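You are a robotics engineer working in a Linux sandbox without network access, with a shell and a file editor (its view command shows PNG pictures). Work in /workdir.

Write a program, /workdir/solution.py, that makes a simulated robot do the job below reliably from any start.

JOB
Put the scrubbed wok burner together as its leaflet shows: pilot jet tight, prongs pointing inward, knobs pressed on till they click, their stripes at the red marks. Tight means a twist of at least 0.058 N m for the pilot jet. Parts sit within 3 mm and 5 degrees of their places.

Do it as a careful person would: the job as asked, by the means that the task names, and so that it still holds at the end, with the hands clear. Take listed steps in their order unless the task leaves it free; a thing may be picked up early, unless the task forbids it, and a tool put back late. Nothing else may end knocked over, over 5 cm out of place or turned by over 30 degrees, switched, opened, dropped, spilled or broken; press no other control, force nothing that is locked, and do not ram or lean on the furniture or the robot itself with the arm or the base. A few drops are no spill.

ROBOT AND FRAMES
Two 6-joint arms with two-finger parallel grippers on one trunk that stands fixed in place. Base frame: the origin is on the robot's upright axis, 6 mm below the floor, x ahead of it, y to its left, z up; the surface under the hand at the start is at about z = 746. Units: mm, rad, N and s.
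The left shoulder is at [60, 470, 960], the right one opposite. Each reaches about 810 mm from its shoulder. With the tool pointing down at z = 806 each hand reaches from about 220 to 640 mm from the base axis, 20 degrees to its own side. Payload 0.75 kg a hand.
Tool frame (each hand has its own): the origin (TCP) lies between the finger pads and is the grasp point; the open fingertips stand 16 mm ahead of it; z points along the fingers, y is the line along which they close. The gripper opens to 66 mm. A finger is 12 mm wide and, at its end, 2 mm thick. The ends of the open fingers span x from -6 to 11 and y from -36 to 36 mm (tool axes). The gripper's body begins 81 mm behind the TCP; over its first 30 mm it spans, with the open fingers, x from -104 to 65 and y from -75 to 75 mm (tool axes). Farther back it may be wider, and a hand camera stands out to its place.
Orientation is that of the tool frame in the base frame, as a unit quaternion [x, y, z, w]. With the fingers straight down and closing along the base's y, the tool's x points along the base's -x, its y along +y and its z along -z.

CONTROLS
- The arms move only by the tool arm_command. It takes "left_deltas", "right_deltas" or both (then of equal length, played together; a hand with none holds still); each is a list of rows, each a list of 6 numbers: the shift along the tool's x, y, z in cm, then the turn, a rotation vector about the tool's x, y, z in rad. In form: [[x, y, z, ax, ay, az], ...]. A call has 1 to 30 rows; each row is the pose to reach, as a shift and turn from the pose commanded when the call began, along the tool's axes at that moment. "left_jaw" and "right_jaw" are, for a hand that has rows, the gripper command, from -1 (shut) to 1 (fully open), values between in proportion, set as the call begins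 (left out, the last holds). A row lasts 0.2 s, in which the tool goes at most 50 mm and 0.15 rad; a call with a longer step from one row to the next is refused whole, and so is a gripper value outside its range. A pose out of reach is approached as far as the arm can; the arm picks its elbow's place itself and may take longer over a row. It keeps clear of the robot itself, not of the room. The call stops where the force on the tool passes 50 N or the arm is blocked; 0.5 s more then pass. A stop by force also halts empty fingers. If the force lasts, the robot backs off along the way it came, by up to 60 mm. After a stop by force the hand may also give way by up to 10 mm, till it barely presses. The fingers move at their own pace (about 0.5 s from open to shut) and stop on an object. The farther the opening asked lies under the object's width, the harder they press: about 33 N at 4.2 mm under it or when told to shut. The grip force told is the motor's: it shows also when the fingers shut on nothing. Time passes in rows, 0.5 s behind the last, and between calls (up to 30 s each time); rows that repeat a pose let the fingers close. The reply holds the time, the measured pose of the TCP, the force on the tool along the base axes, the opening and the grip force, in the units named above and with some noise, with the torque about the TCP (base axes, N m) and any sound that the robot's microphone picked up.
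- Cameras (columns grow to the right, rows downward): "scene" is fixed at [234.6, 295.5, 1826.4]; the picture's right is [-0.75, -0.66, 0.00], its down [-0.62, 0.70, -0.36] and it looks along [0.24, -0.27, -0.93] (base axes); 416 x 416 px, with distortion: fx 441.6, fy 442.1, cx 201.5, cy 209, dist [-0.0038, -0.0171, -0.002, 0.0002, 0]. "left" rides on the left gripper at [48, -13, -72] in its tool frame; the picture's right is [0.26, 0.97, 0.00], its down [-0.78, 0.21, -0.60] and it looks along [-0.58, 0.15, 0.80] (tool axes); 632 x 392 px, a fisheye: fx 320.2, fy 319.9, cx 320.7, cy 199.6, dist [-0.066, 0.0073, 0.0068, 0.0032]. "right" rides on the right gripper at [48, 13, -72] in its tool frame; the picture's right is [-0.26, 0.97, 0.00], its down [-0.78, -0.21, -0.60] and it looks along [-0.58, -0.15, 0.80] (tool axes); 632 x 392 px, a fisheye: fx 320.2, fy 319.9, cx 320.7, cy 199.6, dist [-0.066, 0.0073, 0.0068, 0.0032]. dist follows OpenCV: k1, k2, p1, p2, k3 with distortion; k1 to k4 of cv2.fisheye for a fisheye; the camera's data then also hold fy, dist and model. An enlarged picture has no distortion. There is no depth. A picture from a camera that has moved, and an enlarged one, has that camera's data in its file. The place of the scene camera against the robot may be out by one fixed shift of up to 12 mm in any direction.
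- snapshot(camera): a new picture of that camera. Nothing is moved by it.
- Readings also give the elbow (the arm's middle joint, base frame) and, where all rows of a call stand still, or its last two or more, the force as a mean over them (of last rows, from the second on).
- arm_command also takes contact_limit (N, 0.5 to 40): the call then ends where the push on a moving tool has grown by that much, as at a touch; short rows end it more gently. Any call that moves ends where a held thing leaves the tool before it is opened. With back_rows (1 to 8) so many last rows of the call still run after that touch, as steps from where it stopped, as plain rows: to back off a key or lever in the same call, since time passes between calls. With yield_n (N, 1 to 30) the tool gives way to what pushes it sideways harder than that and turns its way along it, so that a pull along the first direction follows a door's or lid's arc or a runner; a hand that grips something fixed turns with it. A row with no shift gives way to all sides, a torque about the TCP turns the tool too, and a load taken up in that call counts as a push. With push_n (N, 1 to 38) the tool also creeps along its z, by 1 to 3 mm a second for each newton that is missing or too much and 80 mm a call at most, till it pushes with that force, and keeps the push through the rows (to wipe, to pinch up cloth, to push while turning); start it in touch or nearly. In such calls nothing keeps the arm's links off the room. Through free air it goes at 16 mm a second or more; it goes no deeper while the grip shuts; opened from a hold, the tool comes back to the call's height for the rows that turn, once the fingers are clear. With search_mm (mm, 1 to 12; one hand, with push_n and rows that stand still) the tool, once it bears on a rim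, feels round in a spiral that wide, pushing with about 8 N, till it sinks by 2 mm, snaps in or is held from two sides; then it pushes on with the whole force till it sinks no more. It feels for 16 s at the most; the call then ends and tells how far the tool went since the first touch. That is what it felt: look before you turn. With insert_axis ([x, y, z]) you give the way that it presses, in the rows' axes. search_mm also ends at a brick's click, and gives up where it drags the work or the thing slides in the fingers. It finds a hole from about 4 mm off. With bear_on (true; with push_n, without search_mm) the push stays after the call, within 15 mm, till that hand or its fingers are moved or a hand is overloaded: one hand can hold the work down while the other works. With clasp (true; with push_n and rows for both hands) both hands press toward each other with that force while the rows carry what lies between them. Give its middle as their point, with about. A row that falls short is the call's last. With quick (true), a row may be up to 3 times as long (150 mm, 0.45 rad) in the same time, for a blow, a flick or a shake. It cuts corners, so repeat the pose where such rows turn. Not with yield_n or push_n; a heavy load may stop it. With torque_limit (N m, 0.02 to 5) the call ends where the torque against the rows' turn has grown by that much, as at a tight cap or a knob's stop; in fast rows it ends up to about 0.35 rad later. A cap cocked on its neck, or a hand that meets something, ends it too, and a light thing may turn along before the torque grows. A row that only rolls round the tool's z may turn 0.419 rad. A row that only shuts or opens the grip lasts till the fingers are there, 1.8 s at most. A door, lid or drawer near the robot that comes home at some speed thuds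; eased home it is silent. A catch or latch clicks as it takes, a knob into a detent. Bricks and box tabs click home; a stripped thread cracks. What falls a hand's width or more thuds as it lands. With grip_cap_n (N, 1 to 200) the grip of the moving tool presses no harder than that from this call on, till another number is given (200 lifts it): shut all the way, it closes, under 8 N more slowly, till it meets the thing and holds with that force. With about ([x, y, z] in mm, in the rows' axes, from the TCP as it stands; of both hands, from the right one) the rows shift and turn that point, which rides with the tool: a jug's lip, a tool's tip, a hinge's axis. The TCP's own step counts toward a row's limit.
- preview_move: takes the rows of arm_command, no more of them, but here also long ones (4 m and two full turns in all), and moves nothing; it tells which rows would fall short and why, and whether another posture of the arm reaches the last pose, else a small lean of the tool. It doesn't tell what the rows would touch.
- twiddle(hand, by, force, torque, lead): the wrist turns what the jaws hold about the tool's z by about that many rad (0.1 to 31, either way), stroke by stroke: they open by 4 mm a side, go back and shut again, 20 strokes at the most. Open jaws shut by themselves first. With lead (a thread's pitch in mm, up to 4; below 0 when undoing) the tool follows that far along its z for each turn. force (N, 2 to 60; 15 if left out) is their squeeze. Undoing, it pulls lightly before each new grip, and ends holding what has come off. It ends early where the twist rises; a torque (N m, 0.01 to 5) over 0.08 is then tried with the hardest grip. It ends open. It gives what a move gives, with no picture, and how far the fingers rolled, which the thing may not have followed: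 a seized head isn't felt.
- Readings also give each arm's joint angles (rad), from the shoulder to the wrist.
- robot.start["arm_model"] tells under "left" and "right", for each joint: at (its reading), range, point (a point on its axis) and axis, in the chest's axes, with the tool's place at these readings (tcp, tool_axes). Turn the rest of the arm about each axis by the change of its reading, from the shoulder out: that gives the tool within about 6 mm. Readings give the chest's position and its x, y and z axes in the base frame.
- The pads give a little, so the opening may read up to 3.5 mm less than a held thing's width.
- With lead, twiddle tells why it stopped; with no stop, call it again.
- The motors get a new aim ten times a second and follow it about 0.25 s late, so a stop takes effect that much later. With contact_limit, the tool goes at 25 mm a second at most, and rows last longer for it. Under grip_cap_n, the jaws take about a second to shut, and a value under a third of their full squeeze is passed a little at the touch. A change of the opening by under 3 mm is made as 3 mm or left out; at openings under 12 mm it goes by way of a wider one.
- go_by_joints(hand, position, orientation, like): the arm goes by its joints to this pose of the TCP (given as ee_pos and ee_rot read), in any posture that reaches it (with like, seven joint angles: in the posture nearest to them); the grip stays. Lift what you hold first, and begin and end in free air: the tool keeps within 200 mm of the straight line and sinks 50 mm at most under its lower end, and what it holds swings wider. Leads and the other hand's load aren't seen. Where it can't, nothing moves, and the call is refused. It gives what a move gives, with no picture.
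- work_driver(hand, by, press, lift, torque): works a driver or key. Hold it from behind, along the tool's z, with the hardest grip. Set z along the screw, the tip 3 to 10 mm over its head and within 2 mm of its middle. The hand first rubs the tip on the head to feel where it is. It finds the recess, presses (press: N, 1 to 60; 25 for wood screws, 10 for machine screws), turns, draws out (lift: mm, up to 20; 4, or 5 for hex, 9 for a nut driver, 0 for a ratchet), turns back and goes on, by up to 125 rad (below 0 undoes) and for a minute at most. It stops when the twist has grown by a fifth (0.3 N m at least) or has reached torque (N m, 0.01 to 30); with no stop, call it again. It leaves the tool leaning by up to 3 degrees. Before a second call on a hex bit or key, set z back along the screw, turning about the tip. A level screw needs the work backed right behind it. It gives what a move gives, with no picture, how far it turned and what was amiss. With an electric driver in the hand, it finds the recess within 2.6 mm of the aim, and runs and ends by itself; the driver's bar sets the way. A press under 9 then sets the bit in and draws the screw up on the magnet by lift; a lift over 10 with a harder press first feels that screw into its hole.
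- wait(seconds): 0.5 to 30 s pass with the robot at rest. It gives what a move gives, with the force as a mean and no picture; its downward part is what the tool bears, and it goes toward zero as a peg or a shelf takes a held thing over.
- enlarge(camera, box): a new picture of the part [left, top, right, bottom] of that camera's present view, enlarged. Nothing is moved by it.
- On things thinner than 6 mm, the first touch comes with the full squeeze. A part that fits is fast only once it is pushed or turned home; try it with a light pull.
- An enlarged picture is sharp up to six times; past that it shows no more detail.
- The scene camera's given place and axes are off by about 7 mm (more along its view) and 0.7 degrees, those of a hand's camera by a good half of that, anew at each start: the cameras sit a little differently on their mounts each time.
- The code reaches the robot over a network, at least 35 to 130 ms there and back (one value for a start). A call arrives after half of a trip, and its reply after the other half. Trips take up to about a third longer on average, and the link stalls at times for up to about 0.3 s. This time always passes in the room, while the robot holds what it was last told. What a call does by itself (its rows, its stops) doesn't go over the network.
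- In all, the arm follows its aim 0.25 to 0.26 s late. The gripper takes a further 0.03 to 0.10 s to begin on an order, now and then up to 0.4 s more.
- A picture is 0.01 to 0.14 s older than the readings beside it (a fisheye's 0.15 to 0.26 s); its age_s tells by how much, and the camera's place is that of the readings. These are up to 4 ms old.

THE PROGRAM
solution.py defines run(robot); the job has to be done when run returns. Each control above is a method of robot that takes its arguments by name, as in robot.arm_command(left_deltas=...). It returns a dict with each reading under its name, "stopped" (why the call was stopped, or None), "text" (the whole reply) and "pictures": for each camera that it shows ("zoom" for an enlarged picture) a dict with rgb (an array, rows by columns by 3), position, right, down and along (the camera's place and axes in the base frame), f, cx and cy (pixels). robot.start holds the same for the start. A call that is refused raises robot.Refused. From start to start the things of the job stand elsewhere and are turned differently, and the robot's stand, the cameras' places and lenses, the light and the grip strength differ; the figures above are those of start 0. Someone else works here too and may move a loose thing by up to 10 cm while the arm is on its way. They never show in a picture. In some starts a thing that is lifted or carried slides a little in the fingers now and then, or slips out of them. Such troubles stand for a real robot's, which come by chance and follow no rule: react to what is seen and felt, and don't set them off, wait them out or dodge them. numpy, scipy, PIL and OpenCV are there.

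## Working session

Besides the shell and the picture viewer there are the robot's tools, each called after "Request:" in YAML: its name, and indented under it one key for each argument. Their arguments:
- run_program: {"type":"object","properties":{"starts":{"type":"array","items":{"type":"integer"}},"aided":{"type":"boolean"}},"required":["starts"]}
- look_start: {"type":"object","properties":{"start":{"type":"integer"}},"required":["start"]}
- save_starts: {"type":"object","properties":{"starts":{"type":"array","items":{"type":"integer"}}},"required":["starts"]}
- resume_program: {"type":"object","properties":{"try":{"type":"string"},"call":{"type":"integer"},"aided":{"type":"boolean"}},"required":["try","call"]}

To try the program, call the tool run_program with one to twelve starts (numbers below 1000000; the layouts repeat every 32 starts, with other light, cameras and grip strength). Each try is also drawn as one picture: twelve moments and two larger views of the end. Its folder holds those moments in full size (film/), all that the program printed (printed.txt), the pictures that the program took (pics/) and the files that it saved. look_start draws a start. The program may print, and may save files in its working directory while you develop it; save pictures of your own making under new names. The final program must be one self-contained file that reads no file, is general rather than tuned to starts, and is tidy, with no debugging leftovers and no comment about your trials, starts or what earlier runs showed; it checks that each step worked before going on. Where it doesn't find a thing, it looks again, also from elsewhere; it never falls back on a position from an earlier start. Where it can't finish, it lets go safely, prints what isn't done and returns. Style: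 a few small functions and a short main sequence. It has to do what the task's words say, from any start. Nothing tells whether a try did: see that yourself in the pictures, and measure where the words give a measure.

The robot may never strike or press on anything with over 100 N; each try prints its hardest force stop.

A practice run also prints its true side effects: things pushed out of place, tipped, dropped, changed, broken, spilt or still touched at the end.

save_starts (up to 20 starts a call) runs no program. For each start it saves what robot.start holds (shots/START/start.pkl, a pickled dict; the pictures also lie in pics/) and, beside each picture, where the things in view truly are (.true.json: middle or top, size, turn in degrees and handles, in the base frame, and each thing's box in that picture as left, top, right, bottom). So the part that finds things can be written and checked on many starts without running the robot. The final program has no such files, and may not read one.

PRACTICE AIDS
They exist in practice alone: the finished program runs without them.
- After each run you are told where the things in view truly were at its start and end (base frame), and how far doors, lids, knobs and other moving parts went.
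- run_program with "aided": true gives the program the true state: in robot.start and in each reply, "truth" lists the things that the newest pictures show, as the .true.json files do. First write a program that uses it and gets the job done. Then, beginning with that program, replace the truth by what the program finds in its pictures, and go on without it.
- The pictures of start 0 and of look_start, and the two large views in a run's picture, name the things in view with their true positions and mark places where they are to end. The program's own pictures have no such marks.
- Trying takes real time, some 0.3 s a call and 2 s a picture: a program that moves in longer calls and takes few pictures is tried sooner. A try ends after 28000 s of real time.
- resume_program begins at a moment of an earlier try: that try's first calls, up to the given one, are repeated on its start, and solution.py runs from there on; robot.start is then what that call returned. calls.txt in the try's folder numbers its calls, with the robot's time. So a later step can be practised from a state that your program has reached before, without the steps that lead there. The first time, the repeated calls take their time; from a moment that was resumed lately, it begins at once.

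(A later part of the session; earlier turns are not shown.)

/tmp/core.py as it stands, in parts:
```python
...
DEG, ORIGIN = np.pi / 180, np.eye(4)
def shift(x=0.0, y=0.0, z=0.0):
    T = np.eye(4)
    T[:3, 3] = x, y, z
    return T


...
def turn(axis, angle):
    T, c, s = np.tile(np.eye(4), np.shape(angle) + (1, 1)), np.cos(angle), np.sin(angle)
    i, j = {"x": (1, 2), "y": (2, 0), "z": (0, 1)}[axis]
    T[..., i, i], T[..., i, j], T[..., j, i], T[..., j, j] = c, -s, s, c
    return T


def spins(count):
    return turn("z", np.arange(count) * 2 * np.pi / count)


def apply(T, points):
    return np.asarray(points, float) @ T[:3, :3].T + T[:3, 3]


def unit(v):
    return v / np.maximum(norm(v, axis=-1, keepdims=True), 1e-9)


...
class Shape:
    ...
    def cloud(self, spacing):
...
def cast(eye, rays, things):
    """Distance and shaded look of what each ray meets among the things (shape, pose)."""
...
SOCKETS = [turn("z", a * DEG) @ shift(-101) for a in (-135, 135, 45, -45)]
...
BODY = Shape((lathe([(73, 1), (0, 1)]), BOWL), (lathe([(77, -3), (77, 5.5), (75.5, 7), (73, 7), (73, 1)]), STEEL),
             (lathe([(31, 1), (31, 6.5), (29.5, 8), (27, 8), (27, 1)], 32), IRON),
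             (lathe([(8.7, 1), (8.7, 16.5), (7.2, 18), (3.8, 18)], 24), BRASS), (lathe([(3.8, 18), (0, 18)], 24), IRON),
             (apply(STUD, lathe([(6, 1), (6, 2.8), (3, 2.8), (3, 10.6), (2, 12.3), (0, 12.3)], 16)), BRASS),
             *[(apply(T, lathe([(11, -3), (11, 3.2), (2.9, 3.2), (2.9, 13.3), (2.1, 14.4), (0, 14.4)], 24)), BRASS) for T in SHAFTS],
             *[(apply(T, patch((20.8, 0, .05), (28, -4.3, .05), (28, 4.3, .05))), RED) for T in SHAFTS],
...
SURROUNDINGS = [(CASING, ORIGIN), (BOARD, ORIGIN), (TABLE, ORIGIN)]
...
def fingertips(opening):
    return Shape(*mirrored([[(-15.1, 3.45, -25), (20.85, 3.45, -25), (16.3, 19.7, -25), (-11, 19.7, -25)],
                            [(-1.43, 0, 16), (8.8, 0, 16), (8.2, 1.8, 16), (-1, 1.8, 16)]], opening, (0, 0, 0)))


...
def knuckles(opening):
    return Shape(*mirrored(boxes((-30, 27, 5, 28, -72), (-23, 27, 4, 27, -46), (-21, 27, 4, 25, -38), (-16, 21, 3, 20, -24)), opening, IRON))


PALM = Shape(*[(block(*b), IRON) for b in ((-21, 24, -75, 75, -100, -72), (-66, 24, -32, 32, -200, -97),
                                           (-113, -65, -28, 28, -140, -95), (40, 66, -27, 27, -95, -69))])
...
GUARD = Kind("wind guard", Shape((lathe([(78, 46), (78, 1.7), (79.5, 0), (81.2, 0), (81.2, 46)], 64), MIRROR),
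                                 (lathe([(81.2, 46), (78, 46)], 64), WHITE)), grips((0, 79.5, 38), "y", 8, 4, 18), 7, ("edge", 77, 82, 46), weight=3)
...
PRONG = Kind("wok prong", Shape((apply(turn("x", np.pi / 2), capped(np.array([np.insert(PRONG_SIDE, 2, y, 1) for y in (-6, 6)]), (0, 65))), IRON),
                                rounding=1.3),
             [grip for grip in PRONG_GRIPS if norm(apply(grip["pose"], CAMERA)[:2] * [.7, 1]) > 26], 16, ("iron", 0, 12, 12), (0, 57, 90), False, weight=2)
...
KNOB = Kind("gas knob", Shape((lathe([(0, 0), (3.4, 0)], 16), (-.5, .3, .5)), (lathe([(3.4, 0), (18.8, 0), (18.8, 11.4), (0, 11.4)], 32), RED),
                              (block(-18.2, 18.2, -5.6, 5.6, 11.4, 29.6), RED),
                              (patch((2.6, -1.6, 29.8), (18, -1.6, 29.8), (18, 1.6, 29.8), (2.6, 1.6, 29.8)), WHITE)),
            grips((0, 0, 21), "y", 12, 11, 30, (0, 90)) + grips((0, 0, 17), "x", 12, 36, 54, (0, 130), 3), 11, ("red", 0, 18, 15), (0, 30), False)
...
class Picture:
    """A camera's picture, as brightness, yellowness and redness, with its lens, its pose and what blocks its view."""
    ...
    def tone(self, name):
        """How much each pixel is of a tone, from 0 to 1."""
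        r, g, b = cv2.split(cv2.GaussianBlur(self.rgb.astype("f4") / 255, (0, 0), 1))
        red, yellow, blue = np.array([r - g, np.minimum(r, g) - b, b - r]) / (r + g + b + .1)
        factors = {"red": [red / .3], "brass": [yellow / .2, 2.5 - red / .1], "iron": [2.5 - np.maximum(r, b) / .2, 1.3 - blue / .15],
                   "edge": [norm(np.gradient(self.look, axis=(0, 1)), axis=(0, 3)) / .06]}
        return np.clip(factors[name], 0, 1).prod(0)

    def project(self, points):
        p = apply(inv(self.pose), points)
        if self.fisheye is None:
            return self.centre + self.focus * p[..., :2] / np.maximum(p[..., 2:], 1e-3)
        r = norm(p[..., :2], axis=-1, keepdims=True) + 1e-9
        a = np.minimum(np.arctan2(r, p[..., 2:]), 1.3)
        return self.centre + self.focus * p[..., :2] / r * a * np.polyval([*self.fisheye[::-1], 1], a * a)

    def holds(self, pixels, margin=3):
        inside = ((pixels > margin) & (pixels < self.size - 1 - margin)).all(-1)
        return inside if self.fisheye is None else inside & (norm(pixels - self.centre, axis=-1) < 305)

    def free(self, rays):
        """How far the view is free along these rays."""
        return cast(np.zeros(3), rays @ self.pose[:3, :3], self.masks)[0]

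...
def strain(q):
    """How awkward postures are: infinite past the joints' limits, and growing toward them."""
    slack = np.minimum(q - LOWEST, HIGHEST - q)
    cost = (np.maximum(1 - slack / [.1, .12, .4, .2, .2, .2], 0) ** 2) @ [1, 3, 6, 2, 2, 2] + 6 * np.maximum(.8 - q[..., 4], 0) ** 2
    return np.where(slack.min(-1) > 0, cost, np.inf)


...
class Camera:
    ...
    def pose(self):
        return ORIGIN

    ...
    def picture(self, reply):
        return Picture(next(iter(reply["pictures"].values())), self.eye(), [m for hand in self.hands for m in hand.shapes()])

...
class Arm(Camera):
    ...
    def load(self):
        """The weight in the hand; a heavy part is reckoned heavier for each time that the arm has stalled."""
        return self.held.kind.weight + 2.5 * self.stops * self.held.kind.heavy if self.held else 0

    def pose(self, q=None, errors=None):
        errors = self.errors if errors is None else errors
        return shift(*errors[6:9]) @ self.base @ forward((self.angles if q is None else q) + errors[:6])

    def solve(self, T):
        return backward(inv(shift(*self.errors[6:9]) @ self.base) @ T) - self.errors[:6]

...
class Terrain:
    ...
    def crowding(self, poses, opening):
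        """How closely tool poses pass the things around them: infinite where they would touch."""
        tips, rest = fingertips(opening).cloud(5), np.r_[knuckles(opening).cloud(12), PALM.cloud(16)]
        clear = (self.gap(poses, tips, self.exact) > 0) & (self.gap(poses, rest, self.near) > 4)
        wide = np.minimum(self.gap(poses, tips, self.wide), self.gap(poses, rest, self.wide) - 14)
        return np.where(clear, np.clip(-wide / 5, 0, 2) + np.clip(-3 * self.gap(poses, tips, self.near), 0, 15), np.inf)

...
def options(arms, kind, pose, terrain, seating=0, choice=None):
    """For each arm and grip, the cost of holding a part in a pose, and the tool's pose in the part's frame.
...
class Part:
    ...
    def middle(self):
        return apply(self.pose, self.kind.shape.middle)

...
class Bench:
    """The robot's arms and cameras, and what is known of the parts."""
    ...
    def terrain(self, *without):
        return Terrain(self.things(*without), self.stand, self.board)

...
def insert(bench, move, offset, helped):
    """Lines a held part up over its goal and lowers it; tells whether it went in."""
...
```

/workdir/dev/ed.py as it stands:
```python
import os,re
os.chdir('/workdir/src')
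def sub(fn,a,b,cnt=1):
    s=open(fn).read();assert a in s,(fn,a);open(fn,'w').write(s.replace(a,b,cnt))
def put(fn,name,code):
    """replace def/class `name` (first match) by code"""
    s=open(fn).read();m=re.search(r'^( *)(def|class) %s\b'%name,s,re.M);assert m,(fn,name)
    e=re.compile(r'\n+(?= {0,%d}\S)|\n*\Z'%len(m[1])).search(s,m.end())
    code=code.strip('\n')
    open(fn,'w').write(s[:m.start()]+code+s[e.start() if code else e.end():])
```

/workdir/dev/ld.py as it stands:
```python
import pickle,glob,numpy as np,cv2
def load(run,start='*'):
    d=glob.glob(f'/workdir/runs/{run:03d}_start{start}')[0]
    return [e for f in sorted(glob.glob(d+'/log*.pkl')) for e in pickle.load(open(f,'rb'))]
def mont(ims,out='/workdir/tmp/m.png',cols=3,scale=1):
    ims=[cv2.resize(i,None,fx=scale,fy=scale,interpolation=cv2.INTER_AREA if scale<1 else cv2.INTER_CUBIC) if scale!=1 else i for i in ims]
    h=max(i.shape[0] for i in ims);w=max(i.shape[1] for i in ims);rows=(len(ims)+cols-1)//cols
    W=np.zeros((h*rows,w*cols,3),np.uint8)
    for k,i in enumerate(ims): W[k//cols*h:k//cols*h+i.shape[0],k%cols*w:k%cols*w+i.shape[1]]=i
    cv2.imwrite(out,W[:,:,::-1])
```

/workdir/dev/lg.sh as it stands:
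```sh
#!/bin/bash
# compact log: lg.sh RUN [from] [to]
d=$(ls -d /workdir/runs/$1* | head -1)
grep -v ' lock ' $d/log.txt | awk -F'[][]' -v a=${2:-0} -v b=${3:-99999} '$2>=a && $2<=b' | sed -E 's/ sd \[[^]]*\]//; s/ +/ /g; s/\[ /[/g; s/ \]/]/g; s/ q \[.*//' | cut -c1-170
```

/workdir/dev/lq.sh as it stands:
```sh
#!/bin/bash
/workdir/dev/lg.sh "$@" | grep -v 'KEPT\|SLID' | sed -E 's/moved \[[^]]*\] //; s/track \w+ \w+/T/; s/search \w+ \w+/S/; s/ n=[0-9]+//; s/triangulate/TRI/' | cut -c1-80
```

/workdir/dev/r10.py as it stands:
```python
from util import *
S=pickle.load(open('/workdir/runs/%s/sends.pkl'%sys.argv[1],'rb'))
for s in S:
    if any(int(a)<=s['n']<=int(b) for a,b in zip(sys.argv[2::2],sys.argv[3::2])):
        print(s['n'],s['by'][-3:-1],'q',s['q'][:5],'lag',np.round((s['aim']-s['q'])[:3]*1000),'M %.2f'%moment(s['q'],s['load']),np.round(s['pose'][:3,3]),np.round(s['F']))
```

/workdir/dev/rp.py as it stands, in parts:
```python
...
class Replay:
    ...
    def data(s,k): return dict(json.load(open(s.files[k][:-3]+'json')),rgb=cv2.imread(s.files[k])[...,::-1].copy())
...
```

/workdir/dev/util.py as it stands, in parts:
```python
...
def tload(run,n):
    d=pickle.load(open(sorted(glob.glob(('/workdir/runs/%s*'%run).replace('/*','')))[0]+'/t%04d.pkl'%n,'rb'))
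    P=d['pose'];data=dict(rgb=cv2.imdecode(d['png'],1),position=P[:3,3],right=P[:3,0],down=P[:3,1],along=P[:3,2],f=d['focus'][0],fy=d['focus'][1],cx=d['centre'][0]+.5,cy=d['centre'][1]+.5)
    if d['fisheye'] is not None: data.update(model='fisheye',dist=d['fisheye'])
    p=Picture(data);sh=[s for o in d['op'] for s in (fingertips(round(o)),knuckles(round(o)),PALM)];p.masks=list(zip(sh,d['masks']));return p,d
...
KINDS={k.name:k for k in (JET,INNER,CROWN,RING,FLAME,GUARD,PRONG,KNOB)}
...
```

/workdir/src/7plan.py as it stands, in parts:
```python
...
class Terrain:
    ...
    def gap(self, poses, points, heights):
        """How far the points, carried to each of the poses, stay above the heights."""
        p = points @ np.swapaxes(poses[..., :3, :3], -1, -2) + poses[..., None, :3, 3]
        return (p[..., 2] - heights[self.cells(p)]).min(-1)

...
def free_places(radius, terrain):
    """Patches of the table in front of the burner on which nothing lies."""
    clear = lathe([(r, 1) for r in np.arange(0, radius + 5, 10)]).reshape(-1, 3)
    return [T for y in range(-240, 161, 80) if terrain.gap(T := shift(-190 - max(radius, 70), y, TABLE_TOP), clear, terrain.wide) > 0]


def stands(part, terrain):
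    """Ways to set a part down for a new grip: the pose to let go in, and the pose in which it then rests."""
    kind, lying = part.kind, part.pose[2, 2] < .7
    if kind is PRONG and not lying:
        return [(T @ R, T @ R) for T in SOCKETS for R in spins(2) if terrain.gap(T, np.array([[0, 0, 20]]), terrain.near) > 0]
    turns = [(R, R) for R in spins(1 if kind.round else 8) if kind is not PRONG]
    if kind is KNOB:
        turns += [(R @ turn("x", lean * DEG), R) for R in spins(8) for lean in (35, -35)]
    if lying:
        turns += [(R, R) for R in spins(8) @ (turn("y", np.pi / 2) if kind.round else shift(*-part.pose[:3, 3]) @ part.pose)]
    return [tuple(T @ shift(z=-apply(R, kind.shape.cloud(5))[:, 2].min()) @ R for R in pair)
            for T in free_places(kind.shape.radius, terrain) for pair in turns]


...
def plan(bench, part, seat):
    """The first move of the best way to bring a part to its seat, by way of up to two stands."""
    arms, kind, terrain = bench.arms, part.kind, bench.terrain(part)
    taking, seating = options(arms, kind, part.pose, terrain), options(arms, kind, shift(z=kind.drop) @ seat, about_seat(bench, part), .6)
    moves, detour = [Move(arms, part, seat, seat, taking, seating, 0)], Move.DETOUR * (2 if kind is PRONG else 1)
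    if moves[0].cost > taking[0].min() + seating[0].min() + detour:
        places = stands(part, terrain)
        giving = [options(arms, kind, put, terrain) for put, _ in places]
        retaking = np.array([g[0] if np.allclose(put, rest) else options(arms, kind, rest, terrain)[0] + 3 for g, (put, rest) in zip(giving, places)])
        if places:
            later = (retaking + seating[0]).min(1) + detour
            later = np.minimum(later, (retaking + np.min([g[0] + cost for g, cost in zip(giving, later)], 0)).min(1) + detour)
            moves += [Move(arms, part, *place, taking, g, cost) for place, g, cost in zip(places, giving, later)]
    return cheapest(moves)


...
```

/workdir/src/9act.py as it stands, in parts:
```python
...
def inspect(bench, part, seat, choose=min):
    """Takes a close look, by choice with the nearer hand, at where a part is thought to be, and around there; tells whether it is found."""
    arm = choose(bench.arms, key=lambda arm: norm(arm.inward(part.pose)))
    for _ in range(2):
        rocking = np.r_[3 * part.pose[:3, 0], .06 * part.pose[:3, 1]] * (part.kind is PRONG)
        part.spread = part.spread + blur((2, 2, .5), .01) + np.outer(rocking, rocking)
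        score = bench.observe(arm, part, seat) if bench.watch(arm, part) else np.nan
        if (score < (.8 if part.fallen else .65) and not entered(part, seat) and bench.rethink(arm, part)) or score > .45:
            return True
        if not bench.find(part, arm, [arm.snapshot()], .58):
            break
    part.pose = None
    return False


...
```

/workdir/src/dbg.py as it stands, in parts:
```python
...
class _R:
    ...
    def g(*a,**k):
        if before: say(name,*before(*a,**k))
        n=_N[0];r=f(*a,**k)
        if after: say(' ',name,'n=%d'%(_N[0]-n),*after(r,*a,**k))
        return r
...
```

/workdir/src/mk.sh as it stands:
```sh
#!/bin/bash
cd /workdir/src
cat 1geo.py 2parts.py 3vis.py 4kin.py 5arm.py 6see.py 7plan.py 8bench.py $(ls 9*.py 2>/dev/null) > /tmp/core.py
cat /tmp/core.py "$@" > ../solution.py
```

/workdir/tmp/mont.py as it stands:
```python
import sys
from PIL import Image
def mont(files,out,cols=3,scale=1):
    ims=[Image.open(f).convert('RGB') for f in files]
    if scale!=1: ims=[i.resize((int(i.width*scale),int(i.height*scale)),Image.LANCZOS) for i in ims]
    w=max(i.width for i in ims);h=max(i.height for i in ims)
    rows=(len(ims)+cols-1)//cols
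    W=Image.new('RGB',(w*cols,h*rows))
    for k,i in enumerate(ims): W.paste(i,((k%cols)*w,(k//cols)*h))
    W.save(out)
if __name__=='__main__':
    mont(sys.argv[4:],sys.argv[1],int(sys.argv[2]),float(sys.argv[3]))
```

View /workdir/tmp/m.png

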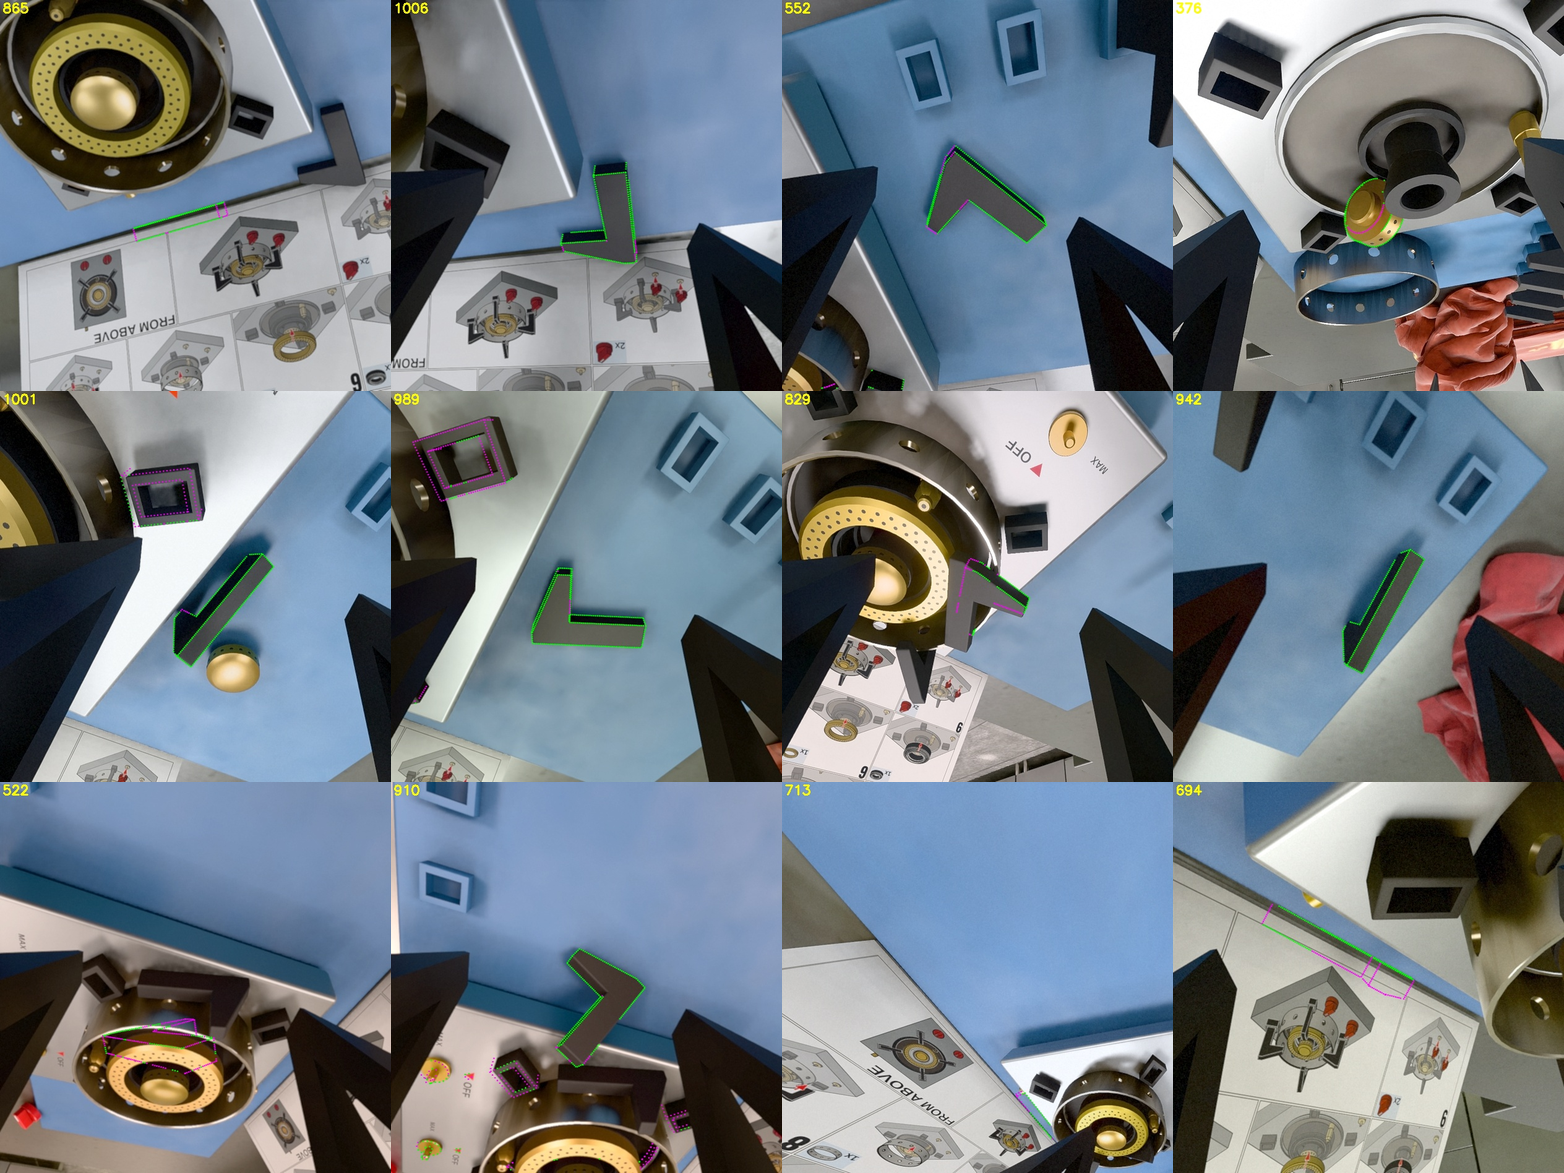

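```bash
cd /workdir/dev; cat >> util.py <<'E'
def sload(run,n):
    d=pickle.load(open('/workdir/runs/%s/s%04d.pkl'%(run,n),'rb'))
    P=d['pose'];data=dict(rgb=cv2.imdecode(d['png'],1),position=P[:3,3],right=P[:3,0],down=P[:3,1],along=P[:3,2],f=d['focus'][0],fy=d['focus'][1],cx=d['centre'][0]+.5,cy=d['centre'][1]+.5)
    if d['fisheye'] is not None: data.update(model='fisheye',dist=d['fisheye'])
    p=Picture(data);sh=[s for o in d['op'] for s in (fingertips(round(o)),knuckles(round(o)),PALM)];p.masks=list(zip(sh,d['masks']))
    d['true']=[(apply(d['truth']['W'],t['centre']),t['tilt']) for t in d['truth']['t'] if t['name']==d['kind']]
    d['back']=[(BODY,ORIGIN),*SURROUNDINGS,*[(KINDS[k].shape,T) for k,T in d['others']]];return p,d
E
cat > s5.py <<'E'
from util import *
import glob,os
for d in sorted(glob.glob('/workdir/runs/%s*'%sys.argv[1])):
    run=d.split('/')[-1];ev=[(int(m[1]),m[2]) for l in open(d+'/log.txt') if (m:=re.match(r'\[(\d+)\] +(.*)',l))]
    for i,(n,l) in enumerate(ev):
        if l.startswith('DROP wok'):
            j=next((k for k in range(i,len(ev)) if ev[k][1].startswith(('STEP','pick'))),len(ev)-1);seen=set()
            for m in range(n,ev[j][0]+1):
                if os.path.exists(d+'/s%04d.pkl'%m):
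                    p,x=sload(run,m)
                    for c,t in x['true']:
                        if all(norm(c-apply(T,PRONG.shape.middle))>12 for k,T in x['others'] if k=='wok prong') and not any(norm(c-s[:3])<8 for s in seen): seen.add((*np.round(c).tolist(),t))
            print(run,n,l[14:],'->',*seen)
E
python s5.py 053; cd ../runs; python ../tmp/mont.py ../tmp/m.png 4 .62 $(for x in 133:679 147:660 140:1057 138:789 148:463 132:957 138:962 128:1124; do s=${x%:*}; n=${x#*:}; ls 053_start$s/o*.jpg | awk -v n=$n '{k=substr($0,length($0)-7,4)+0; if(k>n&&!l) l=$0} END{print l}'; done)
```

```text
053_start128 853  [ 24.1  66.6 120.1] -> (156.0, 104.0, -39.0, 90)
053_start128 989  [-80.3 258.9  86. ] -> (-54.0, 292.0, -39.0, 90) (156.0, 104.0, -39.0, 90)
053_start128 1121  [-19.7 148.8 113.8] -> (-54.0, 292.0, -39.0, 90) (22.0, 168.0, -30.0, 56)
053_start128 1278  [-83.7 191.7  69.5] -> (-54.0, 292.0, -39.0, 90) (-38.0, 180.0, -30.0, 56)
053_start129 486  [-63.2 113.8 109.6] -> (-54.0, 179.0, -39.0, 90)
053_start129 782  [-53.8 195.3  95.4] -> (-20.0, 223.0, -39.0, 90)
053_start130 982  [-66.6 146.3  91.4] -> (-18.0, 132.0, -29.0, 56)
053_start132 861  [-93.5 134.6 133.5] -> (-48.0, 154.0, -39.0, 90)
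053_start132 954  [-103.7  278.7  169.8] -> (-168.0, 234.0, -39.0, 90)
053_start132 1223  [-45.2 151.3  98.8] -> (-47.0, 151.0, -4.0, 0)
053_start133 676  [ 27.5  60.1 151.3] -> (-27.0, 52.0, 17.0, 58)
053_start135 797  [-84.6 129.2 129.9] -> (-20.0, 160.0, -39.0, 90)
053_start135 972  [-24.3  37.3 113.7] -> (-15.0, 163.0, -39.0, 90)
053_start135 1102  [-55.7 172.2  90.1] -> (1.0, 152.0, -23.0, 46)
053_start138 786  [ 30.6  74.8 146.8] -> (-27.0, 67.0, 56.0, 93)
053_start138 959  [-91.1 232.1 128.3] -> (-44.0, 221.0, -29.0, 56)
053_start140 700  [  3.1  72.8 115.8] -> (-58.0, 154.0, -39.0, 90)
053_start140 875  [-108.   334.3  108.8] -> (-55.0, 330.0, -29.0, 56)
053_start140 1054  [-46.   31.5 144. ] -> (-43.0, 16.0, 36.0, 45)
053_start147 657  [ 30.8 -20.7 110. ] -> (171.0, -128.0, -41.0, 56)
053_start148 460  [-34.6  86.7 116.2] -> (-3.0, 91.0, 28.0, 90)
053_start148 688  [-59.8 254.1 112. ] -> (-14.0, 260.0, -29.0, 56)
053_start148 841  [-59.9 105.4 101.1] -> (-41.0, 106.0, 16.0, 56)
```

View /workdir/tmp/m.png

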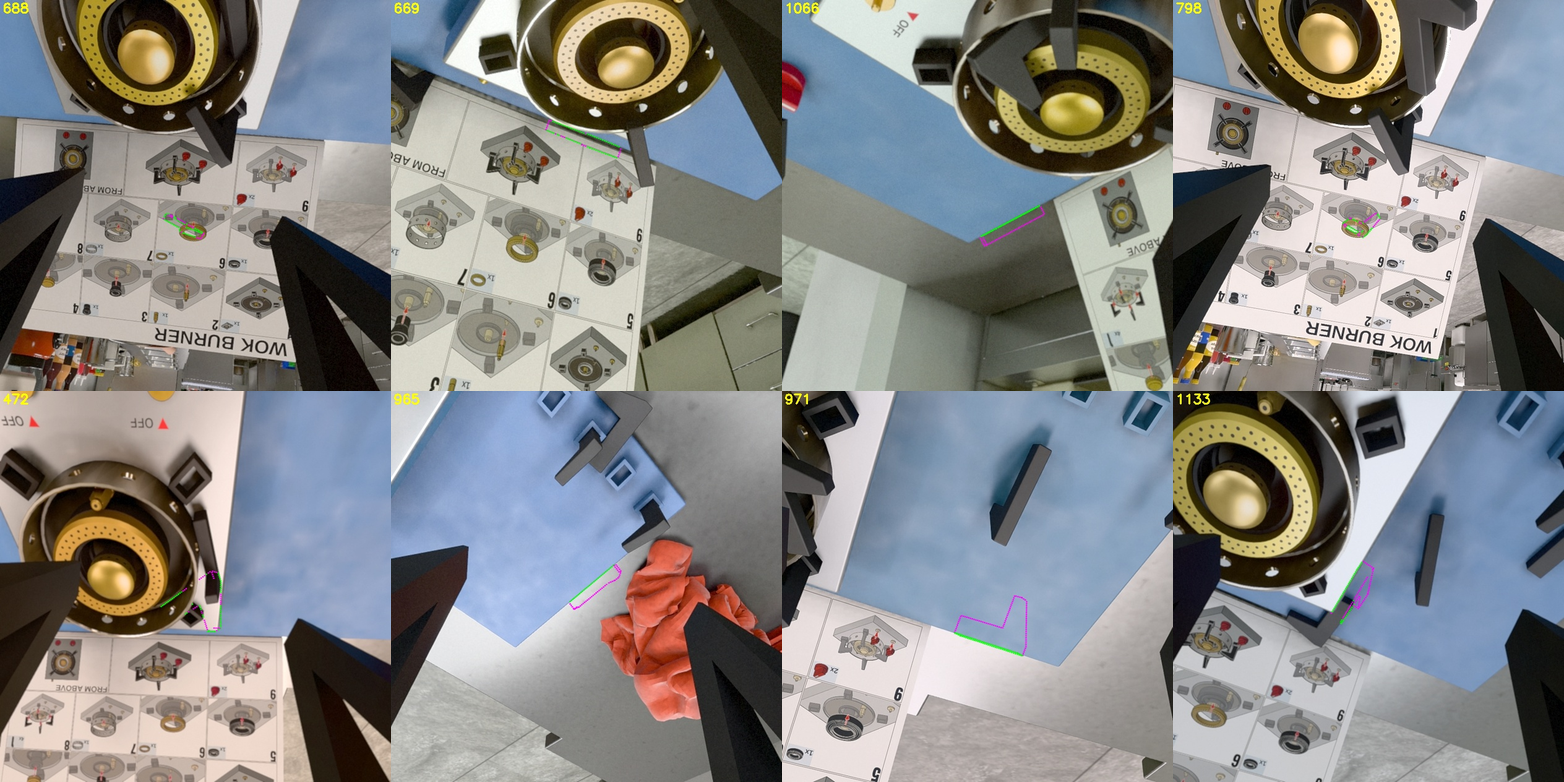

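```bash
cd /workdir/dev; cat > s6.py <<'E'
from util import *
import glob,os,collections
def filled(picture, kind, T, others):
    eye, points = picture.pose[:3, 3], apply(T, kind.shape.cloud(5))
    rays, pixels = unit(points - eye), picture.project(points)
    shown = (np.minimum(cast(eye, rays, others)[0], picture.free(rays)) > norm(points - eye, axis=1)) & picture.holds(pixels)
    return picture.tone(kind.spot[0])[tuple(np.rint(pixels[shown]).astype(int).T[::-1])].sum() / (shown.sum() + 1)
R=collections.defaultdict(list)
for f in sorted(glob.glob('/workdir/runs/053*/s[0-9]*.pkl')):
    run,n=f.split('/')[-2],int(f[-8:-4]);p,d=sload(run,n);sc,T,ev=d['result'];k=KINDS[d['kind']]
    if T is None or sc<.42 or k is GUARD: continue
    m=apply(T,k.shape.middle);ray=unit(m-p.pose[:3,3]);ok=any(norm(np.cross(c-m,ray))<14 for c,t in d['true'])
    R[k.name,'S',ok].append(filled(p,k,T,d['back']))
rng=np.random.default_rng(0)
for d in sorted(glob.glob('/workdir/runs/05[123]*')+glob.glob('/workdir/runs/04[35]*')):
    if not os.path.exists(d+'/log.txt'): continue
    for l in open(d+'/log.txt'):
        m=re.match(r'\[(\d+)\] +track (\w+ \w+) (\S+) .*truth\[(.*)\] t(\d+)',l)
        if m and float(m[3])>.5 and norm(np.array(m[4].split(),float))<5 and rng.random()<.25 and 'guard' not in l and os.path.exists(d+'/t%04d.pkl'%int(m[1])):
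            p,x=tload(d.split('/')[-1]+'/',int(m[1]));R[m[2],'T',True].append(filled(p,KINDS[m[2]],x['result'][1],[(BODY,ORIGIN),*SURROUNDINGS,*[(KINDS[k].shape,T) for k,T in x['others']]]))
for k in sorted(R): print(k,len(R[k]),np.percentile(R[k],[0,5,25,50,75,95]))
E
OMP_NUM_THREADS=1 python s6.py
```

```text
('burner ring', 'S', True) 7 [0.72 0.75 0.86 0.87 0.96 0.97]
('burner ring', 'T', True) 145 [0.66 0.77 0.88 0.93 0.95 0.98]
('flame crown', 'S', True) 27 [0.27 0.57 0.78 0.79 0.82 0.94]
('flame crown', 'T', True) 148 [0.52 0.64 0.77 0.83 0.88 0.95]
('flame ring', 'S', True) 3 [0.71 0.71 0.72 0.72 0.79 0.85]
('flame ring', 'T', True) 128 [0.39 0.52 0.64 0.71 0.77 0.86]
('gas knob', 'S', True) 18 [0.65 0.7  0.84 0.89 0.92 0.95]
('gas knob', 'T', True) 506 [0.66 0.76 0.84 0.87 0.89 0.93]
('inner burner', 'S', True) 8 [0.74 0.75 0.81 0.84 0.96 0.99]
('inner burner', 'T', True) 140 [0.62 0.71 0.85 0.94 0.98 1.  ]
('pilot jet', 'S', False) 1 [0.57 0.57 0.57 0.57 0.57 0.57]
('pilot jet', 'S', True) 13 [0.6  0.66 0.77 0.8  0.86 0.91]
('pilot jet', 'T', True) 162 [0.56 0.64 0.78 0.84 0.88 0.92]
('wok prong', 'S', False) 108 [0.   0.09 0.28 0.47 0.76 0.97]
('wok prong', 'S', True) 77 [0.5  0.54 0.72 0.81 0.92 0.97]
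('wok prong', 'T', True) 720 [0.26 0.57 0.81 0.89 0.94 0.97]
```

```bash
cd /workdir/dev; cat > /tmp/e3.py <<'E'
import sys;sys.path.insert(0,'/workdir/dev')
from ed import *
put('7plan.py','stands','''
def stands(part, terrain):
    """Ways to set a part down for a new grip: the pose to let go in, and the pose in which it then rests."""
    kind = part.kind
    sockets = [(T @ R, T @ R) for T in SOCKETS for R in spins(2) if kind is PRONG and terrain.gap(T, np.array([[0, 0, 20]]), terrain.near) > 0]
    turns = [(R, R) for R in spins(1 if kind.round else 8) if kind is not PRONG]
    if kind is KNOB:
        turns += [(R @ turn("x", lean * DEG), R) for R in spins(8) for lean in (35, -35)]
    if part.pose[2, 2] < .8:
        turns += [(R, R) for R in spins(8) @ (turn("y", np.pi / 2) if kind.round else shift(*-part.pose[:3, 3]) @ part.pose)]
    return sockets + [tuple(T @ shift(z=-apply(R, kind.shape.cloud(5))[:, 2].min()) @ R for R in pair)
                      for T in free_places(kind.shape.radius, terrain) for pair in turns]
''')
sub('7plan.py','''            later = np.minimum(later, (retaking''','''            for _ in range(2):
                later = np.minimum(later, (retaking''')
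sub('7plan.py','up to two stands','up to three stands')
E
python /tmp/e3.py; ../src/mk.sh dbg.py chaos.py; cat > k1.py <<'E'
from util import *
import glob
class Rb: pass
def kload(run,n):
    d='/workdir/runs/'+run;k=pickle.load(open(d+'/k%04d.pkl'%n,'rb'));r=Rb();r.start=pickle.load(open(d+'/start.pkl','rb'))
    b=Bench(r);b.scene.mount=k['scene'];b.board=k['board']
    for a,x in zip(b.arms,k['arms']): a.__dict__.update(x)
    b.stand=b.arms[0].base@inv(b.arms[0].shoulder);b.parts=b.parts[12-len(k['parts']):]
    for p,x in zip(b.parts,k['parts']): p.pose,p.spread,p.seat,p.fast=x
    return b
def chain(b,p,seat):
    w='';t0=time.time();T=p.pose
    for _ in range(6):
        m=plan(b,p,seat)
        if not m: w+='XXX';break
        w+=' %s%02d%s%s/%d'%(m.arm.name[0],round(np.degrees(np.arccos(-m.hold[2,2]))),'u' if m.hold[2,0]>0 else 'd','.~=#'[min(3,m.grip['penalty'])],m.grip['width']);p.pose=m.rest
        if m.last: w+=' c%.0f'%m.cost;break
        w+=str(np.round(m.rest[:2,3]).astype(int))
    p.pose=T;return w+' %.0fs'%(time.time()-t0)
if __name__=='__main__':
  for s,n,k in ((128,1006,1),(129,552,0),(130,1001,3),(135,989,2),(140,942,1),(148,910,3),(135,1114,3),(138,829,1)):
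    b=kload('053_start%d'%s,n)
    for p in b.parts:
        if p.kind is PRONG and p.pose is not None and p.pose[2,2]<.8 and p.seat is None: print(s,n,np.round(p.middle()),p.pose[2,:3],chain(b,p,SOCKETS[k]),flush=True)
E
OMP_NUM_THREADS=1 python k1.py
```

```text
128 1006 [158. 104. -39.] [-0.   -1.    0.01] XXX 0s
129 552 [-54. 180. -37.] [ 0.03  1.   -0.  ]  l100u#/20[-260    0] l45u#/55[-71  71] l35d=/55 c13 3s
130 1001 [-18. 134. -30.] [-0.83  0.01  0.56] XXX 0s
135 989 [-18. 165. -38.] [-0.01 -1.    0.03]  l90d#/20[-260   80] l70d=/55[-71  71] l25d=/55 c4 2s
140 942 [-56. 332. -32.] [-0.84  0.    0.55] XXX 1s
148 910 [-36. 134. -15.] [-0.3   0.61 -0.73] XXX 1s
135 1114 [ -6. 153.   1.] [-0.48 -0.09 -0.87] XXX 1s
138 829 [-25.  72.  54.] [ 0.3  -0.95 -0.08] XXX 0s
```

```bash
cd /workdir/dev; cat > k2.py <<'E'
from k1 import *
for s,n,k in ((130,1001,3),(140,942,1),(148,910,3),(135,1114,3),(138,829,1)):
    b=kload('053_start%d'%s,n)
    for p in b.parts:
        if p.kind is PRONG and p.pose is not None and p.pose[2,2]<.8 and p.seat is None:
            t=b.terrain(p);c,h=options(b.arms,PRONG,p.pose,t);G=PRONG.grips*2
            print(s,n,p.pose[:3].round(2).tolist(),[(i//len(PRONG.grips),G[i]['width'],round(np.degrees(np.arctan2(-h[i][0,2]-h[i][1,2],-h[i][2,2]))),'u' if h[i][2,0]>0 else 'd',round(c[i])) for i in np.flatnonzero(np.isfinite(c))])
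            q=np.array([b.arms[0].solve(p.pose@g['pose']) for g in PRONG.grips]);print('  reach',np.isfinite(strain(q)).sum(),'clear',sum(np.isfinite(t.crowding(p.pose@g['pose'],g['opening'])) for g in PRONG.grips),len(PRONG.grips))
            print([np.round(x.pose[:3,3]) for x in b.parts if x.kind is PRONG and x.pose is not None])
E
OMP_NUM_THREADS=1 python k2.py
```

```text
130 1001 [[0.55, 0.17, 0.82, -61.59], [-0.09, 0.99, -0.14, 141.81], [-0.83, 0.01, 0.56, -38.02]] []
  reach 7 clear 0 241
[array([ 71., -71.,   0.]), array([-62., 142., -38.]), array([72., 72.,  0.]), array([-71., -71.,   0.])]
140 942 [[0.55, 0.02, 0.84, -99.98], [-0.01, 1.0, -0.02, 332.64], [-0.84, 0.0, 0.55, -40.12]] [(np.int64(0), 12, -70, 'd', 1), (np.int64(0), 12, -65, 'd', 0), (np.int64(0), 12, -60, 'd', 0), (np.int64(0), 12, -55, 'd', 0), (np.int64(0), 12, -50, 'd', 0), (np.int64(0), 12, -45, 'd', 0), (np.int64(0), 12, -40, 'd', 0), (np.int64(0), 12, -35, 'd', 0), (np.int64(0), 12, -30, 'd', 0), (np.int64(0), 12, -25, 'd', 2), (np.int64(0), 12, -70, 'd', 1), (np.int64(0), 12, -65, 'd', 1), (np.int64(0), 12, -60, 'd', 1), (np.int64(0), 12, -55, 'd', 0), (np.int64(0), 12, -50, 'd', 0), (np.int64(0), 12, -45, 'd', 0), (np.int64(0), 12, -40, 'd', 0), (np.int64(0), 12, -35, 'd', 1), (np.int64(0), 12, -30, 'd', 1)]
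  reach 52 clear 39 241
[array([72., 72.,  0.]), array([-146.,  230.,  -45.]), array([-71.,  71.,   0.]), array([-100.,  333.,  -40.])]
148 910 [[-0.87, 0.13, 0.47, -40.38], [0.38, 0.78, 0.49, 107.41], [-0.3, 0.61, -0.73, 20.21]] [(np.int64(0), 20, 75, 'u', 8), (np.int64(0), 20, 80, 'u', 7), (np.int64(0), 20, 85, 'u', 8), (np.int64(0), 20, 85, 'd', 7), (np.int64(0), 20, 90, 'u', 8), (np.int64(0), 20, 90, 'd', 7), (np.int64(0), 20, 95, 'u', 8), (np.int64(0), 20, 95, 'd', 6), (np.int64(0), 20, 100, 'u', 7), (np.int64(0), 20, 100, 'd', 6), (np.int64(0), 20, 105, 'u', 7), (np.int64(0), 20, 105, 'd', 6), (np.int64(0), 20, 110, 'u', 7), (np.int64(0), 20, 110, 'd', 6), (np.int64(0), 20, 115, 'u', 6), (np.int64(0), 20, 115, 'd', 5), (np.int64(0), 20, 75, 'u', 10), (np.int64(0), 20, 80, 'u', 9), (np.int64(0), 20, 85, 'u', 8), (np.int64(0), 20, 90, 'u', 8), (np.int64(0), 20, 90, 'd', 6), (np.int64(0), 20, 95, 'u', 7), (np.int64(0), 20, 95, 'd', 6), (np.int64(0), 20, 100, 'u', 7), (np.int64(0), 20, 100, 'd', 6), (np.int64(0), 20, 105, 'u', 6), (np.int64(0), 20, 105, 'd', 5), (np.int64(0), 20, 110, 'u', 6), (np.int64(0), 20, 110, 'd', 5), (np.int64(0), 20, 115, 'u', 6), (np.int64(0), 20, 115, 'd', 5)]
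  reach 40 clear 31 241
[array([-44.,  81.,  11.]), array([-40., 107.,  20.]), array([ 72., -71.,   0.]), array([-71., -71.,   0.])]
135 1114 [[0.86, -0.24, -0.45, -2.74], [-0.17, -0.97, 0.19, 148.3], [-0.48, -0.09, -0.87, 45.38]] [(np.int64(0), 20, -115, 'd', 6), (np.int64(0), 20, -115, 'u', 7), (np.int64(0), 20, -110, 'd', 7), (np.int64(0), 20, -110, 'u', 8), (np.int64(0), 20, -105, 'u', 9), (np.int64(0), 20, -115, 'u', 7), (np.int64(0), 20, -110, 'u', 8), (np.int64(0), 20, -105, 'u', 9)]
  reach 49 clear 13 241
[array([72., 72.,  0.]), array([ 72., -71.,   0.]), array([ -3., 148.,  45.]), array([-21., 210., -40.])]
138 829 [[-0.48, -0.08, -0.87, 19.58], [0.82, 0.3, -0.48, 77.03], [0.3, -0.95, -0.08, 52.33]] []
  reach 96 clear 14 241
[array([72., 72.,  0.]), array([-144.,  230.,  -45.]), array([20., 77., 52.]), array([-144.,  334.,  -45.])]
```

```bash
cd /workdir/dev; ./lq.sh 053_start130 505 600 | cut -c1-78; echo; ./lq.sh 053_start138 975 1017; grep -h "out of reach," ../runs/053_start13[28]/log.txt | cut -c1-330;  python r10.py 053_start138 1002 1006; python r10.py 053_start132 957 959 1128 1132
```

```text
[506] S 0.88 [76.9 -197.5 -43.9] t0 truth[-0. 2.1 -1.6] t0
[507] T 0.90 at [77.1 -197.4 -44.2] t0.4 truth[-0.1 2.1 -1.3] t0
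[507] seated False [211.9 -44.2 0.4 0.]
[507] pick burner ring right slant 25 up w 22 op 65.6 cost 0.7 last [-0. 0. 0.
[510] T 0.92 at [76.3 -196.9 -45.2] t0.4 truth[0.6 1.7 -0.3] t0
[517] lower False F 1.2/0.8 [0.3 1. 0.7] [0.3 -0.3 0.2]
[519] jaws 0 21.6 33.6
[519] carry burner ring right slant 25 up w 22 op 21.6 cost 0.7 last [-0. 0. 0
[527] T 0.83 at [-18.8 -177.4 -18.3] t1.3 truth[0.8 1.4 -0.2] t1
[531] T 0.89 at [1.3 0.9 75.6] t0.6 truth[1.4 0.1 -0.1] t0
[533] T 0.87 at [-1.2 -1.5 50.8] t0.7 truth[0.8 -0.8 -0.3] t1
[538] lower True F 5.0/-5.5 [-0.4 1.4 13.1] [0.1 0. 0.]
[540] T 0.46 at [8.1 5.5 24.8] t17.3 truth[-0.4 -0.9 -0.5] t23
[543] T 0.73 at [8.6 5.5 25.2] t23.1 truth[0.7 -0.6 -0.4] t23
[543] TRI [8.6 5.2 25.1] t23.0 truth[0.7 -0.3 -0.2] t23
[543] insert False [10. 25.1 23. 0.]
[545] T 0.64 at [-26. -39.2 31.] t3.0 truth[19.6 23.1 -0.5] t3
[548] lower True F -1.8/-6.1 [-8.5 -10.3 11.4] [7.8 -6.6 0.6]
[550] T 0.66 at [-14.9 -14.1 18.8] t9.2 truth[15.5 24.4 -1.1] t9
[550] insert False [20.5 18.8 9.2 0.]
[552] T 0.62 at [-27.1 -39.7 24.6] t2.3 truth[20.3 24. -1.1] t2
[555] T 0.65 at [-31.7 -40.4 24.3] t2.5 truth[25.1 24.6 -0.8] t2
[555] TRI [-31.7 -40.4 24.3] t2.5 truth[25.1 24.6 -0.8] t2
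[559] lower True F 1.9/-3.9 [3.4 -2. 3.8] [11.6 -9.9 -2.4]
[561] T 0.72 at [5. 10.5 13.6] t7.8 truth[-1.1 -1.9 -0.9] t8
[562] T 0.71 at [3. 9.4 13.5] t7.7 truth[0.8 -0.8 -0.8] t8
[562] TRI [5.1 10.3 13.8] t8.2 truth[-1. -1.5 -1.2] t8
[562] insert False [11.5 13.8 8.2 0.]
[564] T 0.72 at [-7.9 -16.3 19.4] t2.3 truth[0.3 0.5 0.1] t3
[565] T 0.67 at [-7.1 -17.3 18.9] t2.5 truth[-0.4 0.4 0.6] t3
[565] TRI [-7.5 -16.4 19.5] t2.5 truth[0. -0.4 -0.] t3
[569] lower False F -5.8/-2.3 [1.1 0.4 -2.2] [1.4 -1.3 -0.3]
[571] T 0.71 at [0.7 -1.4 8.3] t1.7 truth[0.7 -0.4 0.2] t2
[572] T 0.71 at [1.6 -2.4 8.1] t1.8 truth[-0.2 0.7 0.4] t2
[572] TRI [1.1 -1.5 8.9] t1.9 truth[0.3 -0.2 -0.4] t2
[572] insert True [1.9 8.9 1.9 0.]
[573] jaws 26.2 26.2 0.0
[575] T 0.73 at [-0.7 0.2 0.4] t0.3 truth[0.4 0.4 -0.9] t0
[575] seated True [0.9 0. 0. 0.]
[575] STEP flame ring
[587] lower False F 1.4/1.9 [-0.6 0. -3.] [-0.1 0.1 0.1]
[596] lower False F 0.1/0.9 [-0.7 0.9 -1.] [0. 0.2 0.1]
[598] jaws 0 21.3 32.7
[600] drag [-16. 10.2] [-16.8 14.] [11.0, -9.9, -5.6]

[976] T 0.91 at [-83.2 224.7 -38.7] t57.2 truth[-4.2 1.9 2.2] t56
[976] seated False [296.3 -38.7 57.2 51.8]
[976] pick wok prong left slant 50 down w 12 op 65.6 cost 7.4 stand [-260. 80. -
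[979] T 0.91 at [-83.1 226.7 -40.3] t56.8 truth[-4.2 0.1 3.5] t56
[988] lower False F 1.2/1.1 [-1. 0.1 -3.] [-0.1 0.1 0.1]
[995] lower False F 1.8/0.7 [-0.2 1. -0.1] [0. 0. -0.]
[997] jaws 0 11.8 32.5
[997] carry wok prong left slant 49 down w 12 op 11.8 cost 7.4 stand [-260. 80. 
[999] T 0.80 at [-83.7 229. -28.5] t57.1 truth[-5. -0.6 3.] t57
[1002] T 0.78 at [-260.3 78.1 -15.] t57.8 truth[-6.3 2.3 1.] t58
[1005] T 0.78 at [-260.5 79.6 -13.7] t58.1 truth[-6.6 1.8 -0.1] t59
[1006] !! None ['right hand out of reach, approached as far as the arm can: row 
[1006] MISHAP the right arm was stopped
[1011] lower True F 9.9/-1.9 [0.7 1.1 15.8] [0.1 -0.1 0.]
[1014] jaws 21.8 21.8 0.1
[1017] jaws 75.9 65.9 0.0
[1131] !! None ['right hand out of reach, approached as far as the arm can: row 2 (row 2: the arm would meet the other arm; short by 35.0 mm and 0.035 rad)']
[1006] !! None ['right hand out of reach, approached as far as the arm can: row 8 (row 8: the arm would meet the other arm; short by 40.0 mm and 0.122 rad)']
958 ['let_go', 'follow'] q [-0.29  0.83  0.7  -0.19  2.07] lag [ -0. -19. -10.] M 7.55 [-97. 276. 213.] [ 4. -2.  0.]
959 ['g', 'jaws'] q [-0.29  0.83  0.7  -0.19  2.07] lag [ -0. -19. -10.] M 7.55 [-97. 276. 213.] [ 2. -1.  0.]
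1128 ['reach', 'follow'] q [-0.99  0.93  1.26  0.19  1.29] lag [ -2. -44. -11.] M 8.28 [-235.   90.   -7.] [ 1. -1. -6.]
1132 ['travel', 'follow'] q [ 1.12  0.77  0.91 -0.44  1.41] lag [  0. -20.  -9.] M 7.71 [-192.  -72.  177.] [-0. -2. -1.]Traceback (most recent call last):
  File "/workdir/dev/r10.py", line 2, in <module>
    S=pickle.load(open('/workdir/runs/%s/sends.pkl'%sys.argv[1],'rb'))
                  ~~~~^^^^^^^^^^^^^^^^^^^^^^^^^^^^^^^^^^^^^^^^^^^^^^^
FileNotFoundError: [Errno 2] No such file or directory: '/workdir/runs/053_start138/sends.pkl'
```

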